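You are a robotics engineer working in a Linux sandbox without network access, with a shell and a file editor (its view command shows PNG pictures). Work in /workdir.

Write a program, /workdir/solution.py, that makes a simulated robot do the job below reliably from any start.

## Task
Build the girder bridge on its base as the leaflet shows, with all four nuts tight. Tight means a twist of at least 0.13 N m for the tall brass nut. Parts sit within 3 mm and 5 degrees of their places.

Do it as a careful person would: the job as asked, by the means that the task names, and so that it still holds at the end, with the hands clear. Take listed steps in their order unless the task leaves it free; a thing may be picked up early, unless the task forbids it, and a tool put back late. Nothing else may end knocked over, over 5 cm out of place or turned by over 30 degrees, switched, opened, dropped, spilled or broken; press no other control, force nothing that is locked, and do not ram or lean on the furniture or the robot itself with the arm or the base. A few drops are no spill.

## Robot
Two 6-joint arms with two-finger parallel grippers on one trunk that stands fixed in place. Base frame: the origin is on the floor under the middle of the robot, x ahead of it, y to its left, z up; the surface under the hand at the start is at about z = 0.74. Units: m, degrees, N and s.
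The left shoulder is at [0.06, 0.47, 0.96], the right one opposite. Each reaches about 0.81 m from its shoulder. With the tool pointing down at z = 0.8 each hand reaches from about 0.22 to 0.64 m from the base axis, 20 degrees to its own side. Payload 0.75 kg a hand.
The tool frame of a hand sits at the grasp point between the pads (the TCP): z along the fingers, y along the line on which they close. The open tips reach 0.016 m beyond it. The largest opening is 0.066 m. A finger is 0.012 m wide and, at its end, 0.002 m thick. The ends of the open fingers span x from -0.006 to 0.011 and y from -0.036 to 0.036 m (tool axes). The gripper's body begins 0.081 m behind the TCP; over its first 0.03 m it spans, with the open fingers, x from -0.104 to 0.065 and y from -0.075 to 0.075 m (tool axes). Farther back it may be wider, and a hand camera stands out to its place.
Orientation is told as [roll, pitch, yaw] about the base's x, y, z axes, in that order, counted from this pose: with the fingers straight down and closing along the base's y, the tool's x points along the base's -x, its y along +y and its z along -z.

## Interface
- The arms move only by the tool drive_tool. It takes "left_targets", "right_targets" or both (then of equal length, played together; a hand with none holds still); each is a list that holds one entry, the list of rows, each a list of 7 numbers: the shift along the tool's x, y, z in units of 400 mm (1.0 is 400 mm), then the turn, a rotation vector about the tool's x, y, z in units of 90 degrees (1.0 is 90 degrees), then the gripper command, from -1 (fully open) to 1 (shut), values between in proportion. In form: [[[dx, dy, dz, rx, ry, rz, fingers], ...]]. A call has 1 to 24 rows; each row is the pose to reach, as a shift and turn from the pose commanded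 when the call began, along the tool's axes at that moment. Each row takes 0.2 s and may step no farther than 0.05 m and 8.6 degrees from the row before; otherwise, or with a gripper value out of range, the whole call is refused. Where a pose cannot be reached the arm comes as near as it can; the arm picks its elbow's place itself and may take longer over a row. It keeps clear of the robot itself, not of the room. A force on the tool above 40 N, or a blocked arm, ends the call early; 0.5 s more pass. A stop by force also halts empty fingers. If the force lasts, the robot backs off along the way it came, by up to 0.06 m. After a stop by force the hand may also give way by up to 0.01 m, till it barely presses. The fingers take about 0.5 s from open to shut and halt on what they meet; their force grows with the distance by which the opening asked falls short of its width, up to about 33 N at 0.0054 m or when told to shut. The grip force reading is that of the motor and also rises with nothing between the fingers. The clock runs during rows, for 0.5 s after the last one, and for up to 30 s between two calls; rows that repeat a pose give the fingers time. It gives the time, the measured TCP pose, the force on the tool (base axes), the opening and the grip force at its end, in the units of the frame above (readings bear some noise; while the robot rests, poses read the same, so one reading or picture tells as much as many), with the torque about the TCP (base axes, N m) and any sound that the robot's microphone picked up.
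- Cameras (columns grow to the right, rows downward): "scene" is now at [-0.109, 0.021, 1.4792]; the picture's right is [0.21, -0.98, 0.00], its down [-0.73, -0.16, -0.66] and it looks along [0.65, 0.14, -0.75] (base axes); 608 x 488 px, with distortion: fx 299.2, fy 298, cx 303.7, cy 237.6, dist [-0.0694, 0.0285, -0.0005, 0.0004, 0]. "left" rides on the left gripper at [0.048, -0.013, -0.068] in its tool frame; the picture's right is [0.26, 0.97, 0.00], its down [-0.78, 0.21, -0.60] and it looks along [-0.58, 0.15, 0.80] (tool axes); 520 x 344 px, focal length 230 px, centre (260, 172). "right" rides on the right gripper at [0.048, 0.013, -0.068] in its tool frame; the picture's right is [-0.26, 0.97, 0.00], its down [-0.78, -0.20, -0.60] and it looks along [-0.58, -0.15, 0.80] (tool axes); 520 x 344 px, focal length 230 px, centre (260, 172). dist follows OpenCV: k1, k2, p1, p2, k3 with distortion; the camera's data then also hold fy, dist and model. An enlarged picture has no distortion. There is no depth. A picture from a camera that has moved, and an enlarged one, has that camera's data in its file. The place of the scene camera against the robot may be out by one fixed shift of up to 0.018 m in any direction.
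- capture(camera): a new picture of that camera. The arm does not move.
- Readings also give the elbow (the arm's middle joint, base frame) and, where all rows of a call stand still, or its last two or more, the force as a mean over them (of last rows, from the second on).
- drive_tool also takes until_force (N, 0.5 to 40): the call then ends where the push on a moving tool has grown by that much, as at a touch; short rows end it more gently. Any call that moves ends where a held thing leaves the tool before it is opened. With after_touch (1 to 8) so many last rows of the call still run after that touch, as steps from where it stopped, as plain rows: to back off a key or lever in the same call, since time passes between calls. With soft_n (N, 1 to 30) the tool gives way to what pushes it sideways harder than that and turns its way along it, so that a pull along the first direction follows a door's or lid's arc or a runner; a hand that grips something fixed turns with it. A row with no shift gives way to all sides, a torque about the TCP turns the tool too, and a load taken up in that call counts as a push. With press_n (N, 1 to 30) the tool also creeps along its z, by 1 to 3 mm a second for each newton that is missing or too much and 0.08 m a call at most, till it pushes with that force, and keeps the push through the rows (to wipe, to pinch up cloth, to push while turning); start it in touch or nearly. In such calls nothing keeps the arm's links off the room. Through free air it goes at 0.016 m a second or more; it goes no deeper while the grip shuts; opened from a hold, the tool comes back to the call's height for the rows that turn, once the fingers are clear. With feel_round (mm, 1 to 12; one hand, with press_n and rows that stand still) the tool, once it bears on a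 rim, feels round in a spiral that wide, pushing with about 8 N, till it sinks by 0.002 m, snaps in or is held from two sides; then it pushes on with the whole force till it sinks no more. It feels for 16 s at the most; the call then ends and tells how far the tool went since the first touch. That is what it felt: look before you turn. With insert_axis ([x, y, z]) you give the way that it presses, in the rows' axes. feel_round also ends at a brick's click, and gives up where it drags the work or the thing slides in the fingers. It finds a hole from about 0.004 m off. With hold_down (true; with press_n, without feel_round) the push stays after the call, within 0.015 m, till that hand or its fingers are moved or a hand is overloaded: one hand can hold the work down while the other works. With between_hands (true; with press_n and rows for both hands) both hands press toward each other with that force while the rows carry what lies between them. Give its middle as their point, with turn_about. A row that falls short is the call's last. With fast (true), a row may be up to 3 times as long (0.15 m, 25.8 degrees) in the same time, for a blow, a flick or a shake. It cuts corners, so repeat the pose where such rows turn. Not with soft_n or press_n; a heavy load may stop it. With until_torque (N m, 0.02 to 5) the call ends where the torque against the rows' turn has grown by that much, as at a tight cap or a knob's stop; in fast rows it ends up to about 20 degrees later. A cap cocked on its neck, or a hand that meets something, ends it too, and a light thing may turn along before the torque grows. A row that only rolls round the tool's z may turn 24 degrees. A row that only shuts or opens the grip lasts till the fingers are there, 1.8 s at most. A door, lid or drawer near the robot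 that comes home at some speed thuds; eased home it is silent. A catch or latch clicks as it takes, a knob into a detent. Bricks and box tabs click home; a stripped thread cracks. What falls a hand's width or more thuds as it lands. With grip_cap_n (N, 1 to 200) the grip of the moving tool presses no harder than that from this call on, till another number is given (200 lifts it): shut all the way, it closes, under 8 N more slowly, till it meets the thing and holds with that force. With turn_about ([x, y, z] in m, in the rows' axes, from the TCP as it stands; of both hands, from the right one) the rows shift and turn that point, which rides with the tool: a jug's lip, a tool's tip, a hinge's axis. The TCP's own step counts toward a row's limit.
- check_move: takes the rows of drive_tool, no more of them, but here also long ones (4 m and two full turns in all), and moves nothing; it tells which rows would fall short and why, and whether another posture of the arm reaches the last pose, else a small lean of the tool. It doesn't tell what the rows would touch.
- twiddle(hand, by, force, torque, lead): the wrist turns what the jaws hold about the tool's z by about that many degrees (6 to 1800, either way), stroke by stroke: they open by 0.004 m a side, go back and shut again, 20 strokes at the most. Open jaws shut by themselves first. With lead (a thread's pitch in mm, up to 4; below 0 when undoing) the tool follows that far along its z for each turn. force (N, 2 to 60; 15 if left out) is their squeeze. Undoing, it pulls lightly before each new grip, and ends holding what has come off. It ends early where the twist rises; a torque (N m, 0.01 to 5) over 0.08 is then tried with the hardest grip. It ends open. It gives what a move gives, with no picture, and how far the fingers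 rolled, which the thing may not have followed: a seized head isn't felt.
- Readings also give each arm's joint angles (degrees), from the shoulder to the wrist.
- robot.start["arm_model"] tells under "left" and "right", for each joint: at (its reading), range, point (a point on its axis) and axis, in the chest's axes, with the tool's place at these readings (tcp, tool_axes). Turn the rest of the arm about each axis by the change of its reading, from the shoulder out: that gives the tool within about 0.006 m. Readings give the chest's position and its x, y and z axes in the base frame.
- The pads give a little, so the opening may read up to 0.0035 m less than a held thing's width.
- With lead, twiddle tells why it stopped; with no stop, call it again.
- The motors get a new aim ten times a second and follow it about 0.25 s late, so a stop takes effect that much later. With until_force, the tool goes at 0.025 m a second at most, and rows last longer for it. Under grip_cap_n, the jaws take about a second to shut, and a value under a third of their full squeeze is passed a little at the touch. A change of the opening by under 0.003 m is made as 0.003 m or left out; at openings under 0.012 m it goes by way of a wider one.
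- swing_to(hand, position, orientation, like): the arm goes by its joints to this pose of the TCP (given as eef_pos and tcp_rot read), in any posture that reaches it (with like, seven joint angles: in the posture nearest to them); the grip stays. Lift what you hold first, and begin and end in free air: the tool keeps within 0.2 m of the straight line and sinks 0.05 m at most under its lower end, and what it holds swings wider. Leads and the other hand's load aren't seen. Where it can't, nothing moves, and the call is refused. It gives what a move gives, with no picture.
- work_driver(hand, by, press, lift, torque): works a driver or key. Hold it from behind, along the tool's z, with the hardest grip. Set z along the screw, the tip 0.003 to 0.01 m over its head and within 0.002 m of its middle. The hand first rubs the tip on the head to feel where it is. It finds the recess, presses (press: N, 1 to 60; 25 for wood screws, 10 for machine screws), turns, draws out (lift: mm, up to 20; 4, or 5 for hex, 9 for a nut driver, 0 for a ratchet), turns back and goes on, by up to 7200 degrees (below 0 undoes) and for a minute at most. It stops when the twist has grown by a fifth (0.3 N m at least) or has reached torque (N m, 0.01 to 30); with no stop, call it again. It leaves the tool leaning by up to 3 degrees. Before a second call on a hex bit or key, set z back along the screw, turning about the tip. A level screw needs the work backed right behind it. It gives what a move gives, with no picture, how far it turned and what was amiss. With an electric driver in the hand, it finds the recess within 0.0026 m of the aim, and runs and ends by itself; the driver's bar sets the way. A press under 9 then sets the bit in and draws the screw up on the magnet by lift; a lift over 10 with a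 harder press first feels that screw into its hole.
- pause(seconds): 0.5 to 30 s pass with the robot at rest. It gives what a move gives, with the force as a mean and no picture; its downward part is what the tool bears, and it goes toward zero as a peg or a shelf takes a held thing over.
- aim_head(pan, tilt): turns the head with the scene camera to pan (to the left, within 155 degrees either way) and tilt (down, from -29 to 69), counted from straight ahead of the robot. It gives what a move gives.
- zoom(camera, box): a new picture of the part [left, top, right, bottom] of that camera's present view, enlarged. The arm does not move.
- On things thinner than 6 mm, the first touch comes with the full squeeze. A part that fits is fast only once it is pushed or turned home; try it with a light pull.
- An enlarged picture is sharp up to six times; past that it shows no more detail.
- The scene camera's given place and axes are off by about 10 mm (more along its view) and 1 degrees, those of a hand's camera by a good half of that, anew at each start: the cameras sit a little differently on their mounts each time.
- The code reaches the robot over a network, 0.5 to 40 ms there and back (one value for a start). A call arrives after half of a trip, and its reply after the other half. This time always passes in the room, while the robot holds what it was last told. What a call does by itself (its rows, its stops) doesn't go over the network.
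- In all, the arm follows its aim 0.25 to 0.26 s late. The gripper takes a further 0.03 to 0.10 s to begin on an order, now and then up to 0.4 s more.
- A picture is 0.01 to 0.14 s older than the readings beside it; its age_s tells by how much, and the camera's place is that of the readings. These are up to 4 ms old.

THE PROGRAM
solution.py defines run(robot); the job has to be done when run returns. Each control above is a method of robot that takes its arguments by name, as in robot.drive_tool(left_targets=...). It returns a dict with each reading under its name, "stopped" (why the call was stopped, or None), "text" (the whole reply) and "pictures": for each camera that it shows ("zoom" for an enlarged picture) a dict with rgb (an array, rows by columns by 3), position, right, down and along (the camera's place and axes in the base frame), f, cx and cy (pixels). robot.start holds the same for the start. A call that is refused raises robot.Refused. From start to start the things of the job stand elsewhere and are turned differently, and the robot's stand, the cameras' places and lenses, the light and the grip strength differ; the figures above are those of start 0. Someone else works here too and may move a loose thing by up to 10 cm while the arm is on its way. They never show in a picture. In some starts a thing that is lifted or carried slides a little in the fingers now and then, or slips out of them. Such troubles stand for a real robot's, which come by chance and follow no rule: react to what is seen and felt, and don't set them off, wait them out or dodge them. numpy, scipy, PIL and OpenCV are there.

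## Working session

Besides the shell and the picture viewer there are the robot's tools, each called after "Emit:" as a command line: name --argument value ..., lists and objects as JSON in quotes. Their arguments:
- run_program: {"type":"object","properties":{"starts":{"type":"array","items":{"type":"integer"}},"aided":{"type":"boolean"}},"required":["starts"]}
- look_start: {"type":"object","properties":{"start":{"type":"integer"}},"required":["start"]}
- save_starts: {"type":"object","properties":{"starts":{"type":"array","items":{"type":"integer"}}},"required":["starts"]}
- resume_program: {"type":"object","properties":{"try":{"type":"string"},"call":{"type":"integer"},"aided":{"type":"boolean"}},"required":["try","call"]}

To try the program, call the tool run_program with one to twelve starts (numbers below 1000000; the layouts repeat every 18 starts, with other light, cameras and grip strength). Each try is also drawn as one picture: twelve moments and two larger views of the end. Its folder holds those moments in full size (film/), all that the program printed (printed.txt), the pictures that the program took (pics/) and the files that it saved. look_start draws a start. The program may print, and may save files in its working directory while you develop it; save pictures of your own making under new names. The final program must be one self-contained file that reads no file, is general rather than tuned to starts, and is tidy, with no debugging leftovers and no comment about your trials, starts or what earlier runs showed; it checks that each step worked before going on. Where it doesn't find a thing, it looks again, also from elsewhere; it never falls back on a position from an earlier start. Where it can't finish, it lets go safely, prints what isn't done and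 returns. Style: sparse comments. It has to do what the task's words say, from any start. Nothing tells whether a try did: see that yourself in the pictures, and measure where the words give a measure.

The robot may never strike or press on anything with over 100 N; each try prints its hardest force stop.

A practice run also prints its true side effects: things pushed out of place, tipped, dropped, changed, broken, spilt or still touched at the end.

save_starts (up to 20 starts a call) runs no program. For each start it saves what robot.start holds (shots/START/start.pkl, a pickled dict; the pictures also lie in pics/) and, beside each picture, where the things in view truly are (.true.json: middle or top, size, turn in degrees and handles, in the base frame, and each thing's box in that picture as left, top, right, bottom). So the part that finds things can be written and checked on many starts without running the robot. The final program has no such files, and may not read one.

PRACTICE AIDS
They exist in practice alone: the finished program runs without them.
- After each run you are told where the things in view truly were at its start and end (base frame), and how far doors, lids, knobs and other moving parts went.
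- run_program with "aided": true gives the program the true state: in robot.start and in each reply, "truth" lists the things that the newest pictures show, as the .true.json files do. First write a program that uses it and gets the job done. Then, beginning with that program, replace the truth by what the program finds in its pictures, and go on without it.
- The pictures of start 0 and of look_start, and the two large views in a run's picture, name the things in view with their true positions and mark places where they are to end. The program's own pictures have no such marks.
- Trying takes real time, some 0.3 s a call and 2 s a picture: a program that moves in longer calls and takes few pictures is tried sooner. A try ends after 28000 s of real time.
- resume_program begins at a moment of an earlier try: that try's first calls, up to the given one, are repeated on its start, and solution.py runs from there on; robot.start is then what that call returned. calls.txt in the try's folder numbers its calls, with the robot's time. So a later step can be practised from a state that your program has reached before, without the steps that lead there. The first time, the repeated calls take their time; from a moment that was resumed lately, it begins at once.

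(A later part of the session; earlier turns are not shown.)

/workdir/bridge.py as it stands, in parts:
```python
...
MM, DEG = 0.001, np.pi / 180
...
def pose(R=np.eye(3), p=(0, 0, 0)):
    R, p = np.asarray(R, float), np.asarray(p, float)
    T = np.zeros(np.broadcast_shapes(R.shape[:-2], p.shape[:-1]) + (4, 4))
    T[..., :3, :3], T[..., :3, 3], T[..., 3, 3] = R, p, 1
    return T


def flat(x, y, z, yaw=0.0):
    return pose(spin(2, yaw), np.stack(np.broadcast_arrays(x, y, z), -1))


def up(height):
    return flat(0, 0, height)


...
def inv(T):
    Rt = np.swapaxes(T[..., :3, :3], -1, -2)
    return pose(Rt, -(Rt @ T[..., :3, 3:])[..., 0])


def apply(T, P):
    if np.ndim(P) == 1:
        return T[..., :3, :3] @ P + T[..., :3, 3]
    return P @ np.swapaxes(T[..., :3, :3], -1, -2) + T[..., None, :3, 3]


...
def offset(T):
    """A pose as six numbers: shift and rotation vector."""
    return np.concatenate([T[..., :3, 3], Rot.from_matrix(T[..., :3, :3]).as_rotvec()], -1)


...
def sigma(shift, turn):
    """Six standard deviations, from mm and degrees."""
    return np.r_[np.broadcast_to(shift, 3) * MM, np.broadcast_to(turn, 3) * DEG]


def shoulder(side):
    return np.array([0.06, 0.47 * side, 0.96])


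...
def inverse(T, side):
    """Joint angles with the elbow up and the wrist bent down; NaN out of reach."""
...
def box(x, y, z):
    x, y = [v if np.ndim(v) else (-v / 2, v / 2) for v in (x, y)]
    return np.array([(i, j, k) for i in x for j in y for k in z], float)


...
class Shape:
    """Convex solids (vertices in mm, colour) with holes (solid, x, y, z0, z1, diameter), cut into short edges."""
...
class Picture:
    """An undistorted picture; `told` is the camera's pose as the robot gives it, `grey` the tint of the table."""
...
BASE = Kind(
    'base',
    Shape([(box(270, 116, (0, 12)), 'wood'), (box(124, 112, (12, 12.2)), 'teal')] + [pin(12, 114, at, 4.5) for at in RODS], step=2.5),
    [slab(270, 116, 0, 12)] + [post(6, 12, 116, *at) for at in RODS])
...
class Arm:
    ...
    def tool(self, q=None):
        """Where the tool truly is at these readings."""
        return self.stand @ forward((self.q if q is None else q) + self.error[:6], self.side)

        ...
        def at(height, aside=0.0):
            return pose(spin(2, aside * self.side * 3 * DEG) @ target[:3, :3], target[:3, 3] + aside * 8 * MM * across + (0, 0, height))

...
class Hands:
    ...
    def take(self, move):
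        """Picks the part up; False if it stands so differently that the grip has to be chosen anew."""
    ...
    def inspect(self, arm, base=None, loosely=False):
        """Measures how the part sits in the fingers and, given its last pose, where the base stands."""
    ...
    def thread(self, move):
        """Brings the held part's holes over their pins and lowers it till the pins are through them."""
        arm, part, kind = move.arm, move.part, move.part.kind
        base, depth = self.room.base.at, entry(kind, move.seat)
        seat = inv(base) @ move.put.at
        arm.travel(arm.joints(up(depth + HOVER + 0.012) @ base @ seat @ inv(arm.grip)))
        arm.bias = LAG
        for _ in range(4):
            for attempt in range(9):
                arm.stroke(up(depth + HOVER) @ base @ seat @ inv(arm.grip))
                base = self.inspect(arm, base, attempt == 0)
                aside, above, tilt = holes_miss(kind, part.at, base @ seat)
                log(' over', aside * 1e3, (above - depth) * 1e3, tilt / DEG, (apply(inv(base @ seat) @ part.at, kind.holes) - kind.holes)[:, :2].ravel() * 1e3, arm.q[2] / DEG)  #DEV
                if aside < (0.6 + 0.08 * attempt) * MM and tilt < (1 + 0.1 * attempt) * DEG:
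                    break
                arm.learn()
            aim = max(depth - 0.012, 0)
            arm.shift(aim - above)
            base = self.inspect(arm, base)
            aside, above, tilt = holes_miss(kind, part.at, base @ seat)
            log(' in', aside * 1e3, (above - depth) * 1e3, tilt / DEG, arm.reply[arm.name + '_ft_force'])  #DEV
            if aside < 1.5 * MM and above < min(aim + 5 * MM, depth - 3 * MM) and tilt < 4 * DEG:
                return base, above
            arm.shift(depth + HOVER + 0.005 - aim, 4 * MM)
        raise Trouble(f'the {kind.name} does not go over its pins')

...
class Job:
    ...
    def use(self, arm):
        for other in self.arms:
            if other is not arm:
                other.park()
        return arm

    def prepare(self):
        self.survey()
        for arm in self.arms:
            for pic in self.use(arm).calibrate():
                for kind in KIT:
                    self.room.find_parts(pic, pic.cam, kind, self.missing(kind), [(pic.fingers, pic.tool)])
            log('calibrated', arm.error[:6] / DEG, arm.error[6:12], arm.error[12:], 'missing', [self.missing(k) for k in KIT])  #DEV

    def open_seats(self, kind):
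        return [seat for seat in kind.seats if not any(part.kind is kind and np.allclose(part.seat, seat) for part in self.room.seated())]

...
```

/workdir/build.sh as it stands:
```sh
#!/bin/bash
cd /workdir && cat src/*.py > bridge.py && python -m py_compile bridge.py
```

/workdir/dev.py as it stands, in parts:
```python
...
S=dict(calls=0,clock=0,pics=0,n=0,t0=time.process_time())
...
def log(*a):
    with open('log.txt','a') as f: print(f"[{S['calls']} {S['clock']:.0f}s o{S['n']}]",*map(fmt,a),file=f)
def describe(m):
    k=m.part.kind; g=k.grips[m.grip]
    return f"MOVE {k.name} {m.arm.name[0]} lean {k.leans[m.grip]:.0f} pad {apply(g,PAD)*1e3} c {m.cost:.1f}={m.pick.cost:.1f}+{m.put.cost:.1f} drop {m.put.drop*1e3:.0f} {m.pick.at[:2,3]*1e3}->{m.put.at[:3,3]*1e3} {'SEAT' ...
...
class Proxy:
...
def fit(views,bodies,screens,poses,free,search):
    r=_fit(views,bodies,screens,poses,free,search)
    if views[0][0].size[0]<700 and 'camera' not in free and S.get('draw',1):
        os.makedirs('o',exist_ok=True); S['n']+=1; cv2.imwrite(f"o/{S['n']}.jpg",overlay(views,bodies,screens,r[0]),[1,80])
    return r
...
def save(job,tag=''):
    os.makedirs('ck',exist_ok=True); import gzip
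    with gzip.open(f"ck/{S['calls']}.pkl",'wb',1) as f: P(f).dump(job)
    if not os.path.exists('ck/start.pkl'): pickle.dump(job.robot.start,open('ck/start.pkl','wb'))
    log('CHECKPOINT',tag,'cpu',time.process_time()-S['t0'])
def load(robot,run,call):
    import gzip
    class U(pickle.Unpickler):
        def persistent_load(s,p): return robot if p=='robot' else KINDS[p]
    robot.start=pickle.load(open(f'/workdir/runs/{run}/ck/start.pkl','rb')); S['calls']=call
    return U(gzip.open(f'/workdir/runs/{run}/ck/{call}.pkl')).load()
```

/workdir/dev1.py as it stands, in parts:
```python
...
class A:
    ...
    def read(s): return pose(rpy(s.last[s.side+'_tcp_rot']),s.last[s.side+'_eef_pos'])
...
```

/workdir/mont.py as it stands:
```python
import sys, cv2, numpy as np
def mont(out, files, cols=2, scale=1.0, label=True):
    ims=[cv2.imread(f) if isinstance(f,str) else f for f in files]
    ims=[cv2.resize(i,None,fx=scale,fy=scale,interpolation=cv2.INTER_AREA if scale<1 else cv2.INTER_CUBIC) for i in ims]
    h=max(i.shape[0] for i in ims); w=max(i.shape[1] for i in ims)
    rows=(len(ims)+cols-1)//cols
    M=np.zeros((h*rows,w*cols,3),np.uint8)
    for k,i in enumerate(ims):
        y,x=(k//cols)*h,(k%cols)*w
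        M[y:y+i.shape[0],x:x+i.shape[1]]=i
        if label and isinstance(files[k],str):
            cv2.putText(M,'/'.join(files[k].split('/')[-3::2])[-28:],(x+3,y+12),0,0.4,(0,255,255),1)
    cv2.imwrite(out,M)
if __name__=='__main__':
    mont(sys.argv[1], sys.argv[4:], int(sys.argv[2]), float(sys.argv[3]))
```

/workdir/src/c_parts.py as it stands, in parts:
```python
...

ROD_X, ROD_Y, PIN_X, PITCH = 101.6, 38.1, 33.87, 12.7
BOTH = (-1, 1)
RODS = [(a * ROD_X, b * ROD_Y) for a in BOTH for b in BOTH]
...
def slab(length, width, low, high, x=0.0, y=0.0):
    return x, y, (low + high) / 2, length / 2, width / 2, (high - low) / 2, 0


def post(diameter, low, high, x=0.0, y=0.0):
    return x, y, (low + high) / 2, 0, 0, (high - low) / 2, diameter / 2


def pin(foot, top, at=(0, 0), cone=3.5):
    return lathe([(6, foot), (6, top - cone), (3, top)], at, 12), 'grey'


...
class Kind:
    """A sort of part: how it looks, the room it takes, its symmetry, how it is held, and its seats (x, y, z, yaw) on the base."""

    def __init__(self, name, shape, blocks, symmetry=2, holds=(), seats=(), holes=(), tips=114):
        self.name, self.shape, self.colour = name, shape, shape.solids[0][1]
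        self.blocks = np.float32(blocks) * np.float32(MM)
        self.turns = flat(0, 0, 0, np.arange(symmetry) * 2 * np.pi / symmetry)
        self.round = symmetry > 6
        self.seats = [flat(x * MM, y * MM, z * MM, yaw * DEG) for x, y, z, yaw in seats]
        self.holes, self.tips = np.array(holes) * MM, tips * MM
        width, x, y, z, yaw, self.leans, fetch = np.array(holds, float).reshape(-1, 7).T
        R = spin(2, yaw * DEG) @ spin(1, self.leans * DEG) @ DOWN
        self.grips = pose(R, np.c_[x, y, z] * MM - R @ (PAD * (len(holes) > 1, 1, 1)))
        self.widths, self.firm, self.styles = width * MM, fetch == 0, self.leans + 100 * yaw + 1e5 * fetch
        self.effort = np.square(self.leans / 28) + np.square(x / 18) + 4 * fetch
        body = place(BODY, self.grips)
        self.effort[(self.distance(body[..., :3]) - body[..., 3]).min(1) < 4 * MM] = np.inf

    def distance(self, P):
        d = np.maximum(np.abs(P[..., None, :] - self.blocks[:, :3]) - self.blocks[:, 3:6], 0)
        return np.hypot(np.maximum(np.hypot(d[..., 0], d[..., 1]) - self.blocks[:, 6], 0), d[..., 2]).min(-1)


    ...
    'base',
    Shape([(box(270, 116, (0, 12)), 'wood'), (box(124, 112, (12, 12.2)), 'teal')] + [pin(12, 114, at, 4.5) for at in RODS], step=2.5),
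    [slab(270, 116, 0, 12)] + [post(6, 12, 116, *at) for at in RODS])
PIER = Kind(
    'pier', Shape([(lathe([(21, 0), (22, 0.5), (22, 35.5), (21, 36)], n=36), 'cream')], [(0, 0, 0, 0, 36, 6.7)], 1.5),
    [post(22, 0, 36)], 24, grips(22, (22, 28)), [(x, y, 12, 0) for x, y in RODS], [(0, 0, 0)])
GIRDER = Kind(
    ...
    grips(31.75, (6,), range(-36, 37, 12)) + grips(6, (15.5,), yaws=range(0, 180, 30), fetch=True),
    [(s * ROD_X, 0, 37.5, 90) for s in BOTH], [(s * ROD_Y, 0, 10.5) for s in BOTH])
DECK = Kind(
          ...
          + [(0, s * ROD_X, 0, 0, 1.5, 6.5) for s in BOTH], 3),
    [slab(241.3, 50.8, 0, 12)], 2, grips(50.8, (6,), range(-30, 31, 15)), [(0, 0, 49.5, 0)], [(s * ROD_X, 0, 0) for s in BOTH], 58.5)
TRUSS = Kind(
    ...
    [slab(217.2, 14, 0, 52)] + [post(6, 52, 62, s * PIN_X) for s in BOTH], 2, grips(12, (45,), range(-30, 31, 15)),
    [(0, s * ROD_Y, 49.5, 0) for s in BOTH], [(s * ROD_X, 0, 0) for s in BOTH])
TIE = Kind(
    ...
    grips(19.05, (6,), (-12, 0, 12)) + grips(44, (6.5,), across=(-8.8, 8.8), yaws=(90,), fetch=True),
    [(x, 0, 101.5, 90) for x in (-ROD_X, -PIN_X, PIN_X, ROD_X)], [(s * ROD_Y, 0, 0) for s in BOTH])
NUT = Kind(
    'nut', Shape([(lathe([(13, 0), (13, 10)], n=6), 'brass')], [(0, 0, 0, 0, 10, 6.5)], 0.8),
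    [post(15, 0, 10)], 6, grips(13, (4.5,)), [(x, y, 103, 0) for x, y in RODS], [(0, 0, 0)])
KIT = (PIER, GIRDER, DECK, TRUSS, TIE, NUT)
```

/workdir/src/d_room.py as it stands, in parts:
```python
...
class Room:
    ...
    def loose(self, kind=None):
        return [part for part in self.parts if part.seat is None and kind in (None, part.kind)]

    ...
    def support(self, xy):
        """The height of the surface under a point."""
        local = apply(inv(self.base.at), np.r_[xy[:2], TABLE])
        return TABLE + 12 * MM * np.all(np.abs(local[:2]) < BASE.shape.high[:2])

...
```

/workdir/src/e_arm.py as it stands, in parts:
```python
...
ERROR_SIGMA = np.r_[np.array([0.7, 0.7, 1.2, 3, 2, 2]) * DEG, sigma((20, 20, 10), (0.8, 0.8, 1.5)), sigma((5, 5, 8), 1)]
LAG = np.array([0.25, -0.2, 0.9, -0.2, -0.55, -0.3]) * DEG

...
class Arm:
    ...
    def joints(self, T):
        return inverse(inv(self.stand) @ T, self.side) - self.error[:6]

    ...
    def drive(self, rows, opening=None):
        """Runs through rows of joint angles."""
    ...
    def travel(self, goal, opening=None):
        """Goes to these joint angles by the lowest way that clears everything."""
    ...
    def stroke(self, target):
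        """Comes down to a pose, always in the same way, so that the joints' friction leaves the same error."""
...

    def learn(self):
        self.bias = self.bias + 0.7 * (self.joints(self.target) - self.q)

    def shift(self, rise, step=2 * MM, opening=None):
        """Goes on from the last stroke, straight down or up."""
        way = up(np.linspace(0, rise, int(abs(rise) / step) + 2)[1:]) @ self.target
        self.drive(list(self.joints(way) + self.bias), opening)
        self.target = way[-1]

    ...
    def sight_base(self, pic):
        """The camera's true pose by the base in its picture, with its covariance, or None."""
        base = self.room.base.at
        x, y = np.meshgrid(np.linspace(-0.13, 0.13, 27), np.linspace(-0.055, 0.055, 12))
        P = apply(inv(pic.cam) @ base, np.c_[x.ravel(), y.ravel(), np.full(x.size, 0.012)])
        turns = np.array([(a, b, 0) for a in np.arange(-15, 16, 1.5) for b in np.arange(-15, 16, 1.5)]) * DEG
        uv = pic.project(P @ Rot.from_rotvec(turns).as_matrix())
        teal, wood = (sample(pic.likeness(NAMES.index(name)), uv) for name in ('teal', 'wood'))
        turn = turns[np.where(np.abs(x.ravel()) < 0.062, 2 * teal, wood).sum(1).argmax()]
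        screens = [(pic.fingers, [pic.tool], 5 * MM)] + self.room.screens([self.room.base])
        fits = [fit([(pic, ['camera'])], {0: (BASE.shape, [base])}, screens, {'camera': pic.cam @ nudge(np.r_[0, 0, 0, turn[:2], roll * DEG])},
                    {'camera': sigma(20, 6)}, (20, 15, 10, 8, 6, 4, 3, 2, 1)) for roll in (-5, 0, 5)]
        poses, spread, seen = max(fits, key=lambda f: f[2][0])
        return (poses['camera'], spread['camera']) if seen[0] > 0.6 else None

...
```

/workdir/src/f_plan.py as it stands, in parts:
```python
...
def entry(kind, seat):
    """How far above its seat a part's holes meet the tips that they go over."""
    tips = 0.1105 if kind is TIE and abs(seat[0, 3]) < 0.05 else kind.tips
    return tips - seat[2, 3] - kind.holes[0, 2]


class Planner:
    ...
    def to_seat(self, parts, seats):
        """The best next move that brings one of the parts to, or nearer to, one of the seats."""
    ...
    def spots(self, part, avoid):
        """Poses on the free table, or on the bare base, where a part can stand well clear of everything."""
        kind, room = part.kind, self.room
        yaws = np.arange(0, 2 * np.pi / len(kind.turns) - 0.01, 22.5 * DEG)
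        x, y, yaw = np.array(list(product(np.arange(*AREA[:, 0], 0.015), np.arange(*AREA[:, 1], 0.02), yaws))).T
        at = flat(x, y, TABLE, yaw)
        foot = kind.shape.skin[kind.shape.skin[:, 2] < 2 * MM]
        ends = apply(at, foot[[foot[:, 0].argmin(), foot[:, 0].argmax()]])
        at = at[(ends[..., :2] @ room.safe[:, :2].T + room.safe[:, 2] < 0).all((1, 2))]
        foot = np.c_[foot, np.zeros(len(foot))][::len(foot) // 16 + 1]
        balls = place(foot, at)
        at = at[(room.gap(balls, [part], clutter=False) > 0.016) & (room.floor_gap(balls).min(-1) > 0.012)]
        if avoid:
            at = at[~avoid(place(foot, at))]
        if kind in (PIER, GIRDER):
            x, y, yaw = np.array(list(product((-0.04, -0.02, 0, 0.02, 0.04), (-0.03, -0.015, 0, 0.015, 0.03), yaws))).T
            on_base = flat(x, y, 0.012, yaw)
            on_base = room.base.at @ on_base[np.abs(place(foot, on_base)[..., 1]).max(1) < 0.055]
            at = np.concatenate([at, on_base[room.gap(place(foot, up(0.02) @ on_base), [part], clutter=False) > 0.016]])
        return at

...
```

View /workdir/v/m.png

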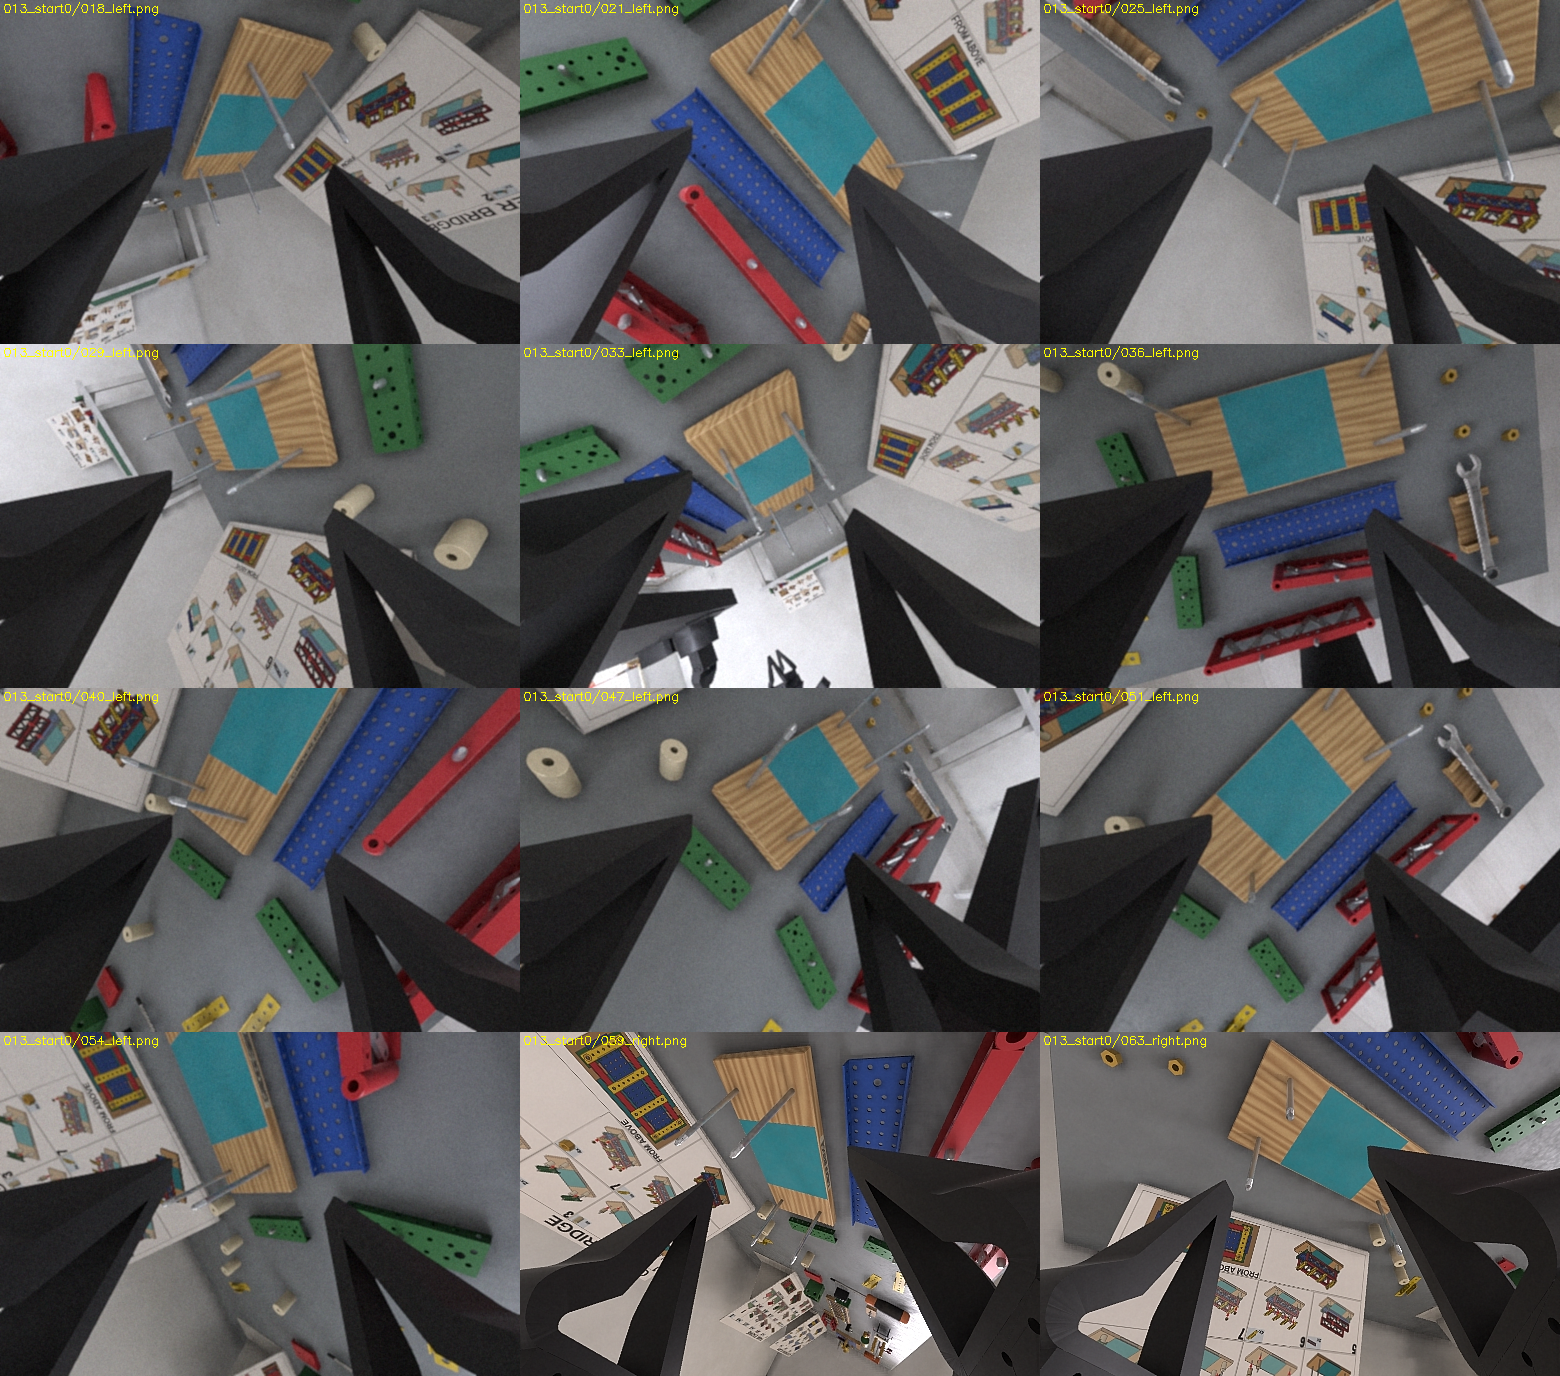

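```bash
cd /workdir; cat > t20.py <<'E'
import sys,glob,json
from dev import *
from PIL import Image
S['draw']=0
class R: pass
def loadpic(f):
    d=json.load(open(f[:-4]+'.json')); d['rgb']=np.array(Image.open(f).convert('RGB')); return d
if __name__=='__main__':
  for run,call in (('013_start0',79),('013_start15',73)):
    r=R(); job=load(r,run,call); room=job.room
    views=[];poses={};free={}
    for arm in job.arms:
        for f in sorted(glob.glob(f'runs/{run}/pics/*_{arm.name}.png'))[1:11]:
            d=loadpic(f); pic=Picture(d)
            q=inverse(pic.told@inv(arm.told_mount),arm.side); tool=arm.tool(q); cam=tool@arm.mount
            n='c%d'%len(views); poses[n]=cam; free[n]=sigma(2,0.4); views.append((pic,[n])); pic.tool=tool
    bodies={'b':(BASE.shape,[room.base.at])}
    for k,p in enumerate(room.parts):
        n='p%d'%k; poses[n]=p.at; free[n]=sigma((10,10,10),(0.01,0.01,5)); bodies[n]=(p.kind.shape,[n])
    P,C,seen=fit(views,bodies,[],poses,free,(6,4,3,2,1.5,1.5,1))
    for k,p in enumerate(room.parts):
        n='p%d'%k; print(p.kind.name,p.at[:2,3]*1e3,offset(inv(p.at)@P[n])[:3]*1e3,np.sqrt(np.diag(C[n]))[:3]*1e3,round(seen[n],2))
E
python t20.py
```

```text
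truss [285.   43.1] [ 0.1 -1.6 -3.7] [0.2 0.1 0.2] 0.47
truss [353.1 -66.4] [ 0.1 -2.  -3.5] [0.1 0.1 0.1] 0.63
deck [413.8 -19.5] [-0.1 -2.5 -3.6] [0.1 0.1 0.1] 0.7
girder [369.7 159.5] [-2.  -0.8 -3.5] [0.1 0.1 0.2] 0.78
girder [527.1 173.2] [ 3.  -0.3 -3.6] [0.1 0.1 0.1] 0.76
tie [407.4 331.9] [ 1.1 -2.3 -3. ] [0.5 0.3 0.5] 0.25
tie [352.5 275.1] [ 0.2 -2.1 -2.5] [0.2 0.2 0.3] 0.26
tie [301.5 308.8] [ 3.4  0.4 -5.2] [1.2 1.3 1.2] 0.18
tie [744.6 368.3] [ 4.5 -1.6 -2.7] [1.3 0.7 0.6] 0.61
pier [650.8 217.8] [ 3.5  0.1 -3.1] [0.2 0.1 0.2] 0.81
pier [694.4 280.4] [ 3.8  0.2 -3.2] [0.6 0.6 0.4] 0.75
pier [623.7 134.8] [ 3.5  0.1 -3.5] [0.1 0.1 0.1] 0.96
pier [560.  316.8] [ 3.3  0.5 -3.2] [0.3 0.4 0.4] 0.54
nut [ 542.  -226.2] [ 0.8 -2.8 -3.2] [0.2 0.2 0.3] 0.78
nut [ 475.9 -233.7] [ 1.1 -2.2 -3.6] [0.1 0.1 0.2] 0.72
nut [ 455.9 -293.6] [ 1.6 -2.2 -3.6] [0.2 0.3 0.3] 0.87
nut [ 567.8 -282.8] [ 1.7 -2.8 -3.4] [0.2 0.4 0.4] 0.66
truss [ 289.3 -254.4] [-0.  -1.5 -3.7] [0.2 0.1 0.2] 0.66
truss [ 350.3 -205.7] [-0.5 -1.7 -3.7] [0.1 0.1 0.2] 0.76
deck [ 414.7 -198.5] [-0.7 -2.5 -3.5] [0.1 0.1 0.1] 0.79
girder [595.9 -11.8] [ 2.5 -2.7 -3.8] [0.1 0.1 0.2] 0.7
girder [430.2  -4. ] [-2.5 -0.4 -3.6] [0.1 0.1 0.2] 0.77
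tie [279.  -45.3] [-0.3 -1.7 -3. ] [0.1 0.2 0.2] 0.55
tie [647.5 158.5] [-3.4 -1.7 -3. ] [0.3 0.3 0.3] 0.52
tie [537.9 130.9] [ 1.8 -2.6 -3.3] [0.3 0.2 0.3] 0.56
tie [422.2  93.5] [-2.2 -0.8 -3.1] [0.2 0.2 0.2] 0.58
pier [584.9 237.9] [ 3.1 -0.9 -2.8] [0.4 0.6 0.4] 0.6
pier [460.6 162. ] [ 2.8 -0.1 -3.2] [0.2 0.2 0.3] 0.59
pier [409.5 191.4] [ 2.3 -0.3 -3.3] [0.3 0.3 0.4] 0.51
pier [350.7 177.1] [ 2.  -0.4 -2.8] [0.3 0.4 0.4] 0.47
nut [ 552.6 -468.9] [ 1.3 -3.9 -3.6] [0.2 0.3 0.4] 0.92
nut [ 621.  -308.6] [ 2.1 -3.6 -3.4] [0.2 0.1 0.2] 0.97
nut [ 653.2 -185.2] [ 1.9 -3.8 -3.4] [0.2 0.2 0.2] 0.97
nut [ 659.8 -384.5] [ 2.6 -4.5 -3.3] [0.3 0.3 0.3] 0.82
```

```bash
cd /workdir; python -c "
from mont import mont
mont('v/m.png',['runs/013_start0/o/%d.jpg'%k for k in (32,33,42,19)],1,1.3)"
```

```text
(no output)
```

View /workdir/v/m.png

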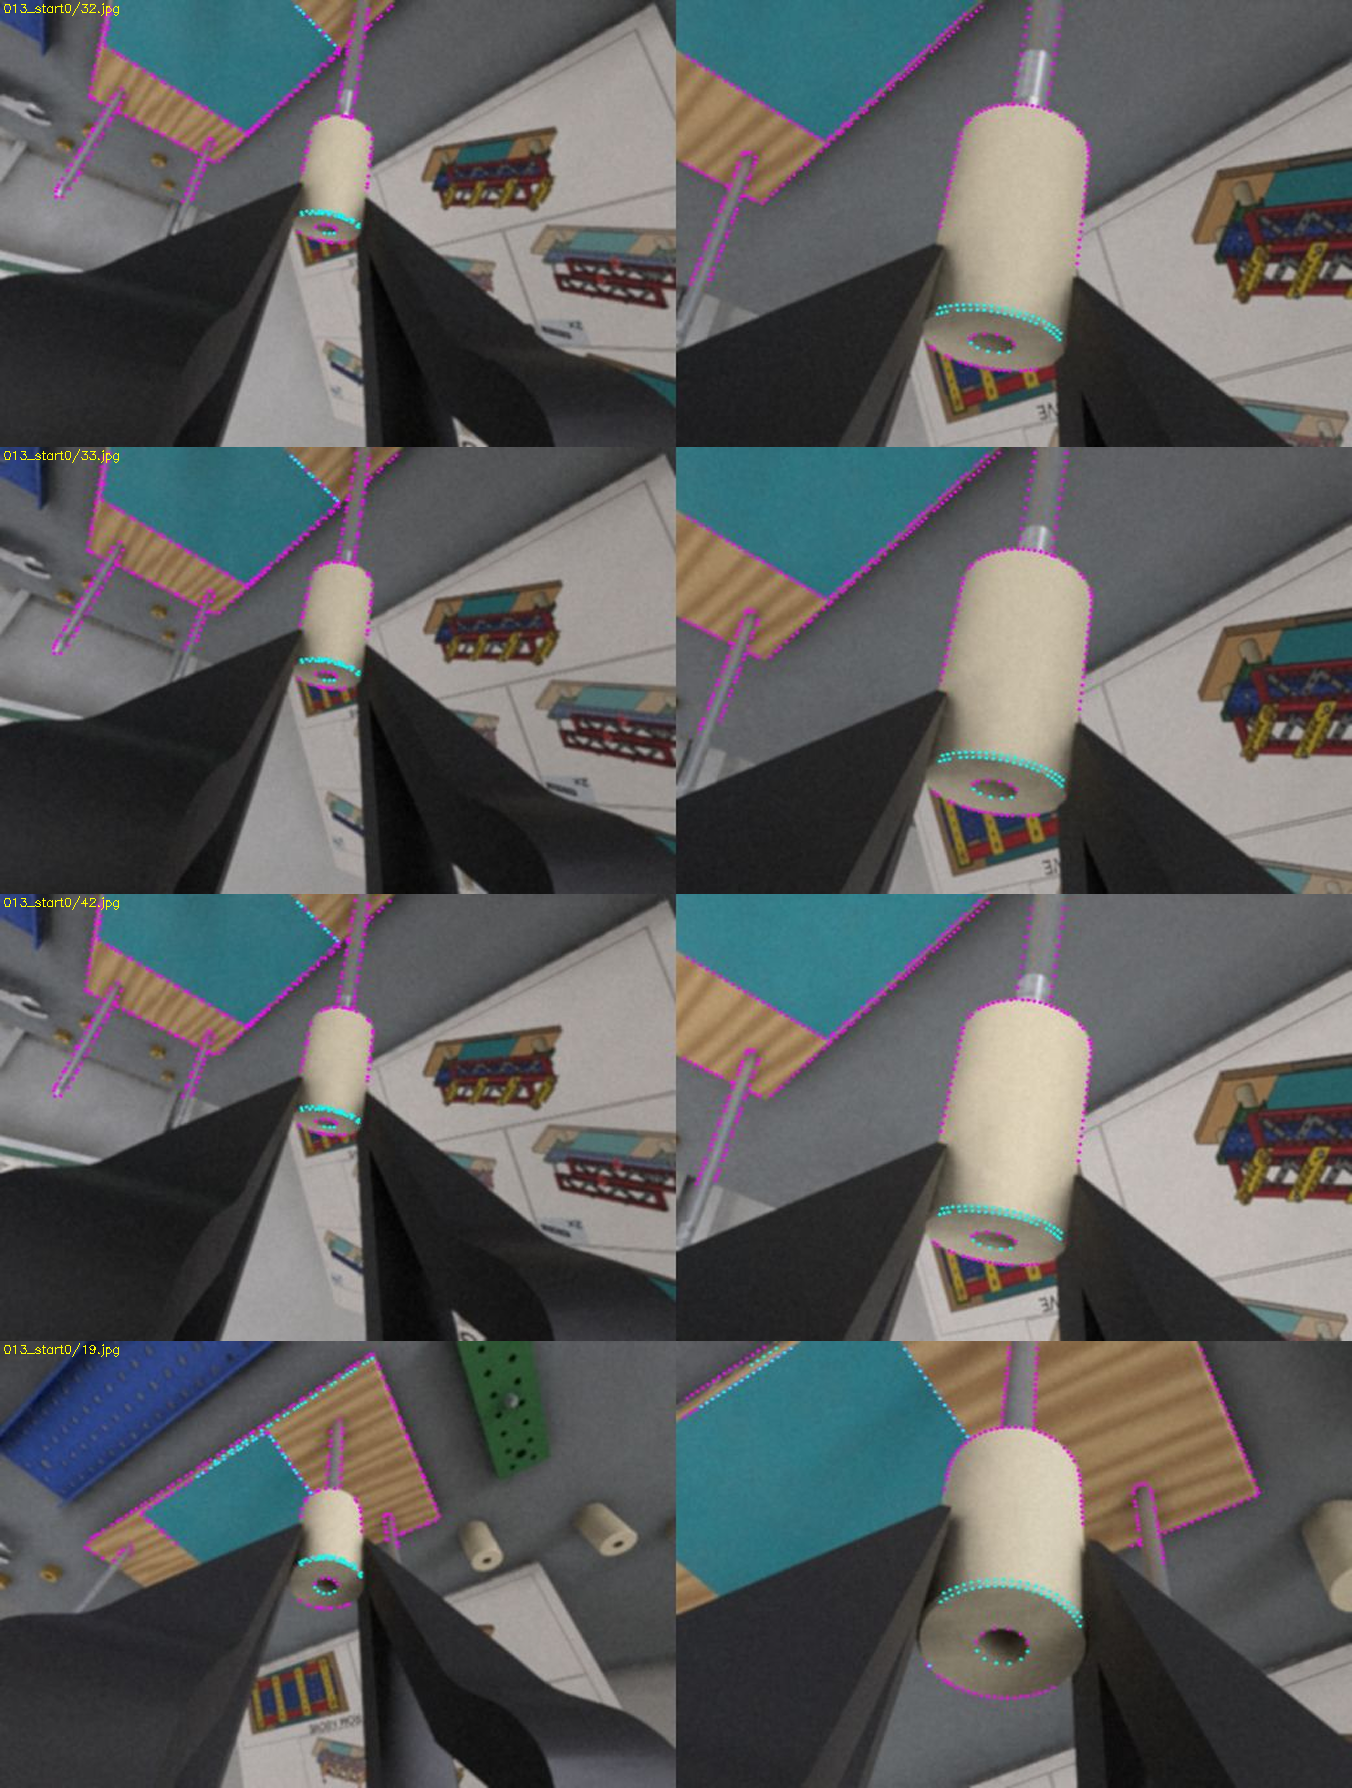

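```bash
cd /workdir
python - <<'E'
import re
p='src/c_parts.py'; s=open(p).read()
s=s.replace("ROD_X, ROD_Y, PIN_X, PITCH = 101.6, 38.1, 33.87, 12.7","ROD_X, ROD_Y, PIN_X, PITCH, TOP = 101.6, 38.1, 33.87, 12.7, 15.6")
s=s.replace("holes=(), tips=114)","holes=(), tips=101)")
s=s.replace("flat(x * MM, y * MM, z * MM, yaw * DEG) for x, y, z, yaw in seats","flat(x * MM, y * MM, (TOP + z) * MM, yaw * DEG) for x, y, z, yaw in seats")
s=s.replace("np.array(holes) * MM, tips * MM","np.array(holes) * MM, (TOP + tips) * MM")
s=s.replace("""    Shape([(box(270, 116, (0, 12)), 'wood'), (box(124, 112, (12, 12.2)), 'teal')] + [pin(12, 114, at, 4.5) for at in RODS], step=2.5),
    [slab(270, 116, 0, 12)] + [post(6, 12, 116, *at) for at in RODS])""","""    Shape([(box(270, 116, (TOP - 12, TOP)), 'wood'), (box(124, 112, (TOP, TOP + 0.2)), 'teal')]
          + [pin(TOP, TOP + 102, at, 4.5) for at in RODS], step=2.5),
    [slab(270, 116, 0, TOP)] + [post(6, TOP, TOP + 102, *at) for at in RODS])""")
s=s.replace("[(x, y, 12, 0) for x, y in RODS]","[(x, y, 0, 0) for x, y in RODS]")
s=s.replace("(s * ROD_X, 0, 37.5, 90)","(s * ROD_X, 0, 25.5, 90)")
s=s.replace("[(0, 0, 49.5, 0)], [(s * ROD_X, 0, 0) for s in BOTH], 58.5)","[(0, 0, 37.5, 0)], [(s * ROD_X, 0, 0) for s in BOTH], 46.5)")
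s=s.replace("(0, s * ROD_Y, 49.5, 0)","(0, s * ROD_Y, 37.5, 0)")
s=s.replace("(x, 0, 101.5, 90)","(x, 0, 89.5, 90)")
s=s.replace("(x, y, 103, 0)","(x, y, 91, 0)")
s=s.replace("its seats (x, y, z, yaw) on the base.","its seats (x, y, z, yaw) on the base's top.")
open(p,'w').write(s)
p='src/d_room.py'; s=open(p).read()
s=s.replace("TABLE + 12 * MM","TABLE + TOP * MM")
open(p,'w').write(s)
p='src/f_plan.py'; s=open(p).read()
s=s.replace("tips = 0.1105 if","tips = (TOP + 98.5) * MM if").replace("flat(x, y, 0.012, yaw)","flat(x, y, TOP * MM, yaw)")
open(p,'w').write(s)
p='src/e_arm.py'; s=open(p).read()
s=s.replace("np.full(x.size, 0.012)","np.full(x.size, TOP * MM)")
s=s.replace("""    def learn(self):
        self.bias = self.bias + 0.7 * (self.joints(self.target) - self.q)
""","""    def learn(self, gain=0.7):
        self.bias = self.bias + gain * (self.joints(self.target) - self.q)

    def swung(self, q, point, height):
        \"\"\"These joint angles with only the shoulder moved, so that a point of the tool is at a height.\"\"\"
        for _ in range(3):
            p = apply(self.tool(q), point)
            q = q + SHOULDER * (p[2] - height) / np.linalg.norm((p - shoulder(self.side))[:2])
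        return q
""")
s=s.replace("LAG = np","SHOULDER = np.eye(6)[1]\nLAG = np")
open(p,'w').write(s)
E
grep -n "0\.012\|12 \* MM\|114\|0\.12" src/*.py | cut -c1-170; ./build.sh
cat > solution.py <<'E'
import sys; sys.path.insert(0,'/workdir')
from dev import *
def trial(job,move,off,rec,mode):
    H=job.hands; arm,part,kind=move.arm,move.part,move.part.kind
    base=rec['base']; seat=rec['seat']; depth=entry(kind,move.seat)
    def goal(): return up(depth-2*MM)@base@seat
    def mid(): return apply(arm.grip,kind.holes.mean(0))
    def zg(): return apply(goal(),kind.holes.mean(0))[2]
    def miss(T): return (apply(inv(base)@T,kind.holes)-apply(inv(base)@goal(),kind.holes))[0]*1e3
    for k in range(8):
        q=arm.joints(pose(p=base[:3,:3]@np.r_[off,0]*MM)@goal()@inv(arm.grip))
        arm.stroke(arm.tool(arm.swung(q,mid(),zg()+0.014)))
        if k==0: base=rec['base']=H.inspect(arm,base,rec['n']==0)
        m=miss(arm.tool(arm.swung(arm.q,mid(),zg()))@arm.grip)
        log('  stroke',m[:2],miss(arm.tool()@arm.grip)[2],'jerr',np.round((arm.q-arm.joints(arm.target))/DEG*100).astype(int).tolist(),'bias',np.round(arm.bias/DEG*100).astype(int).tolist())
        rec['n']+=1
        ok=np.linalg.norm(m[:2]-off)<0.6
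        if ok: break
        arm.learn(max(0.4,1/(rec['n']**0.5)))
    q0=arm.q.copy(); a0=arm.aim.copy()
    d=arm.swung(arm.q,mid(),zg()-0.004)-arm.q
    arm.drive([a0+d*t for t in np.linspace(0,1,10)[1:]])
    def rep(tag):
        log('  ',tag,miss(arm.tool()@arm.grip)-[0,0,2],'dq',np.round((arm.q-q0)/DEG*100).astype(int).tolist(),arm.reply[arm.name+'_ft_force'])
        return miss(arm.tool()@arm.grip)[2]-2
    log('TRIAL',mode,off,'pred',m[:2]); z=rep('dip')
    arm.target=arm.tool(arm.aim-arm.bias); n=0
    while z>-7 and n<3:
        if mode=='push' or n==0: arm.shift(-5*MM)
        else:
            r=(2+1.5*n)*MM
            way=[pose(p=(r*np.cos(t),r*np.sin(t),0))@arm.target for t in np.arange(9)*np.pi/4]+[arm.target]
            arm.drive(list(arm.joints(np.array(way))+arm.bias))
        n+=1; z=rep('push' if mode=='push' or n==1 else 'circle')
    g=arm.grip; b=H.inspect(arm,base); log('   seen',miss(part.at)-[0,0,2])
    arm.shift(0.03+0.005*n,4*MM)
def run(robot):
    job=Job(Proxy(robot))
    try:
        job.prepare(); save(job)
        move=job.planner.to_seat(job.room.loose(PIER),job.open_seats(PIER)); log(describe(move)); job.use(move.arm)
        job.hands.take(move); arm=move.arm
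        base=job.room.base.at; rec=dict(base=base,seat=inv(base)@move.put.at,n=0)
        arm.travel(arm.joints(up(entry(PIER,move.seat)+0.03)@move.put.at@inv(arm.grip))); arm.bias=LAG
        for mode in ('push','circle'):
          for off in [(0,0),(1,0),(-1,0),(0,1),(0,-1),(2,0),(-2,0),(0,2),(0,-2)]:
            trial(job,move,np.array(off,float),rec,mode)
    except Exception:
        log(traceback.format_exc()); print(traceback.format_exc()[-300:])
E
```

```text
src/b_vision.py:129:        strength = g / (g + 0.12 * rgb[:, 4:-4].mean(2) + 2)
src/d_room.py:48:        low = np.flatnonzero(P[:, 2] - radius < TABLE + 0.12 + limit)
src/e_arm.py:146:        top, aside = next(((h, a) for h, a in ((0.012, 1), (0.012, -1), (0.024, 1), (0.012, 0.5), (0.04, 1), (0.06, 1))
src/e_arm.py:147:                           if self.gap(at(h, a)) > 4 * MM), (0.012, 0.3))
src/f_plan.py:42:            extra = drop / 0.012 + (spare < 5 * MM) * 0.5
src/f_plan.py:101:        at = at[(room.gap(balls, [part], clutter=False) > 0.016) & (room.floor_gap(balls).min(-1) > 0.012)]
src/g_hands.py:47:        arm.travel(arm.joints(up(rise + 0.012) @ part.at @ grip), move.pick.opening)
src/g_hands.py:53:            if np.linalg.norm(change[:2]) > 0.012 or abs(change[5]) > 8 * DEG:
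src/g_hands.py:144:        arm.travel(arm.joints(up(depth + HOVER + 0.012) @ base @ seat @ inv(arm.grip)))
src/g_hands.py:155:            aim = max(depth - 0.012, 0)
```

Emit:
run_program --starts '[0,3]'

```text
start 0: the program ran to its end; ended at 154 s after 113 calls; force stops 0; side effects: bridge pier2 is still touched; picture: runs/014_start0/film.png
truly, at the start (base frame, m): bridge base middle [0.528, -0.025, 0.798], turned -90.0 degrees; cream pier middle [0.651, 0.213, 0.758], turned 172.0 degrees; cream pier middle [0.695, 0.276, 0.758], turned -94.0 degrees; cream pier middle [0.559, 0.312, 0.758], turned -140.0 degrees; cream pier middle [0.624, 0.13, 0.758], turned 175.0 degrees; green cross girder middle [0.527, 0.168, 0.75], turned 3.0 degrees; green cross girder middle [0.368, 0.154, 0.75], turned -14.0 degrees; blue bridge deck middle [0.413, -0.025, 0.746], turned -90.0 degrees; red side truss middle [0.352, -0.072, 0.77], turned 83.0 degrees; red side truss middle [0.284, 0.038, 0.77], turned 91.0 degrees; yellow top tie middle [0.3, 0.303, 0.746], turned -102.0 degrees; yellow top tie middle [0.406, 0.326, 0.746], turned -105.0 degrees; yellow top tie middle [0.744, 0.364, 0.746], turned 18.0 degrees; yellow top tie middle [0.351, 0.269, 0.746], turned -88.0 degrees; tall brass nut middle [0.476, -0.239, 0.745], turned 135.0 degrees; tall brass nut middle [0.542, -0.232, 0.745], turned -141.0 degrees
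truly, at the end (base frame, m): bridge base middle [0.527, -0.024, 0.798], turned -90.0 degrees; cream pier middle [0.651, 0.213, 0.758], turned 172.0 degrees; cream pier middle [0.695, 0.276, 0.758], turned -94.0 degrees; cream pier middle [0.493, 0.072, 0.874], turned -160.0 degrees; cream pier middle [0.624, 0.13, 0.758], turned 175.0 degrees; green cross girder middle [0.527, 0.168, 0.75], turned 3.0 degrees; green cross girder middle [0.368, 0.154, 0.75], turned -14.0 degrees; blue bridge deck middle [0.413, -0.025, 0.746], turned -90.0 degrees; red side truss middle [0.352, -0.072, 0.77], turned 83.0 degrees; red side truss middle [0.284, 0.038, 0.77], turned 91.0 degrees; yellow top tie middle [0.3, 0.303, 0.746], turned -102.0 degrees; yellow top tie middle [0.406, 0.326, 0.746], turned -105.0 degrees; yellow top tie middle [0.351, 0.269, 0.746], turned -88.0 degrees; tall brass nut middle [0.476, -0.239, 0.745], turned 135.0 degrees; tall brass nut middle [0.542, -0.232, 0.745], turned -141.0 degrees; tall brass nut middle [0.455, -0.3, 0.745], turned 158.0 degrees

  File "/workdir/bridge.py", line 892, in shift
    self.drive(list(self.joints(way) + self.bias), opening)
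    ~~~~~~~~~~^^^^^^^^^^^^^^^^^^^^^^^^^^^^^^^^^^^^^^^^^^^^^
  File "/workdir/bridge.py", line 789, in drive
    raise Trouble('a pose is out of reach')
bridge.Trouble: a pose is out of reach

start 3: the program ran to its end; ended at 416 s after 286 calls; force stops 0; side effects: bridge pier0 is still touched; picture: runs/014_start3/film.png
truly, at the start (base frame, m): bridge base middle [0.519, -0.295, 0.798], turned -88.0 degrees; cream pier middle [0.312, 0.099, 0.758], turned -18.0 degrees; cream pier middle [0.515, 0.086, 0.758], turned -169.0 degrees; cream pier middle [0.685, 0.135, 0.758], turned 159.0 degrees; cream pier middle [0.536, -0.043, 0.758], turned -101.0 degrees; green cross girder middle [0.565, -0.099, 0.75], turned -173.0 degrees; green cross girder middle [0.604, 0.057, 0.75], turned -3.0 degrees; blue bridge deck middle [0.413, -0.275, 0.746], turned -90.0 degrees; red side truss middle [0.356, -0.275, 0.77], turned -87.0 degrees; red side truss middle [0.318, -0.253, 0.77], turned -91.0 degrees; yellow top tie middle [0.307, -0.062, 0.746], turned -89.0 degrees; yellow top tie middle [0.41, -0.094, 0.746], turned -159.0 degrees; yellow top tie middle [0.395, 0.098, 0.746], turned -13.0 degrees; yellow top tie middle [0.433, -0.002, 0.746], turned -83.0 degrees; tall brass nut middle [0.6, -0.535, 0.745], turned -149.0 degrees; tall brass nut middle [0.633, -0.364, 0.745], turned 18.0 degrees
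truly, at the end (base frame, m): bridge base middle [0.488, -0.291, 0.798], turned -75.0 degrees; cream pier middle [0.495, -0.185, 0.892], turned -24.0 degrees; cream pier middle [0.515, 0.086, 0.758], turned -169.0 degrees; cream pier middle [0.685, 0.135, 0.758], turned 159.0 degrees; cream pier middle [0.536, -0.043, 0.758], turned -101.0 degrees; green cross girder middle [0.565, -0.099, 0.75], turned -173.0 degrees; green cross girder middle [0.604, 0.057, 0.75], turned -3.0 degrees; blue bridge deck middle [0.391, -0.277, 0.746], turned -78.0 degrees; red side truss middle [0.349, -0.276, 0.77], turned -83.0 degrees; red side truss middle [0.318, -0.253, 0.77], turned -91.0 degrees; yellow top tie middle [0.307, -0.062, 0.746], turned -89.0 degrees; yellow top tie middle [0.41, -0.094, 0.746], turned -159.0 degrees; yellow top tie middle [0.395, 0.098, 0.746], turned -13.0 degrees; yellow top tie middle [0.433, -0.002, 0.746], turned -83.0 degrees; tall brass nut middle [0.6, -0.535, 0.745], turned -149.0 degrees; tall brass nut middle [0.633, -0.364, 0.745], turned 18.0 degrees
```

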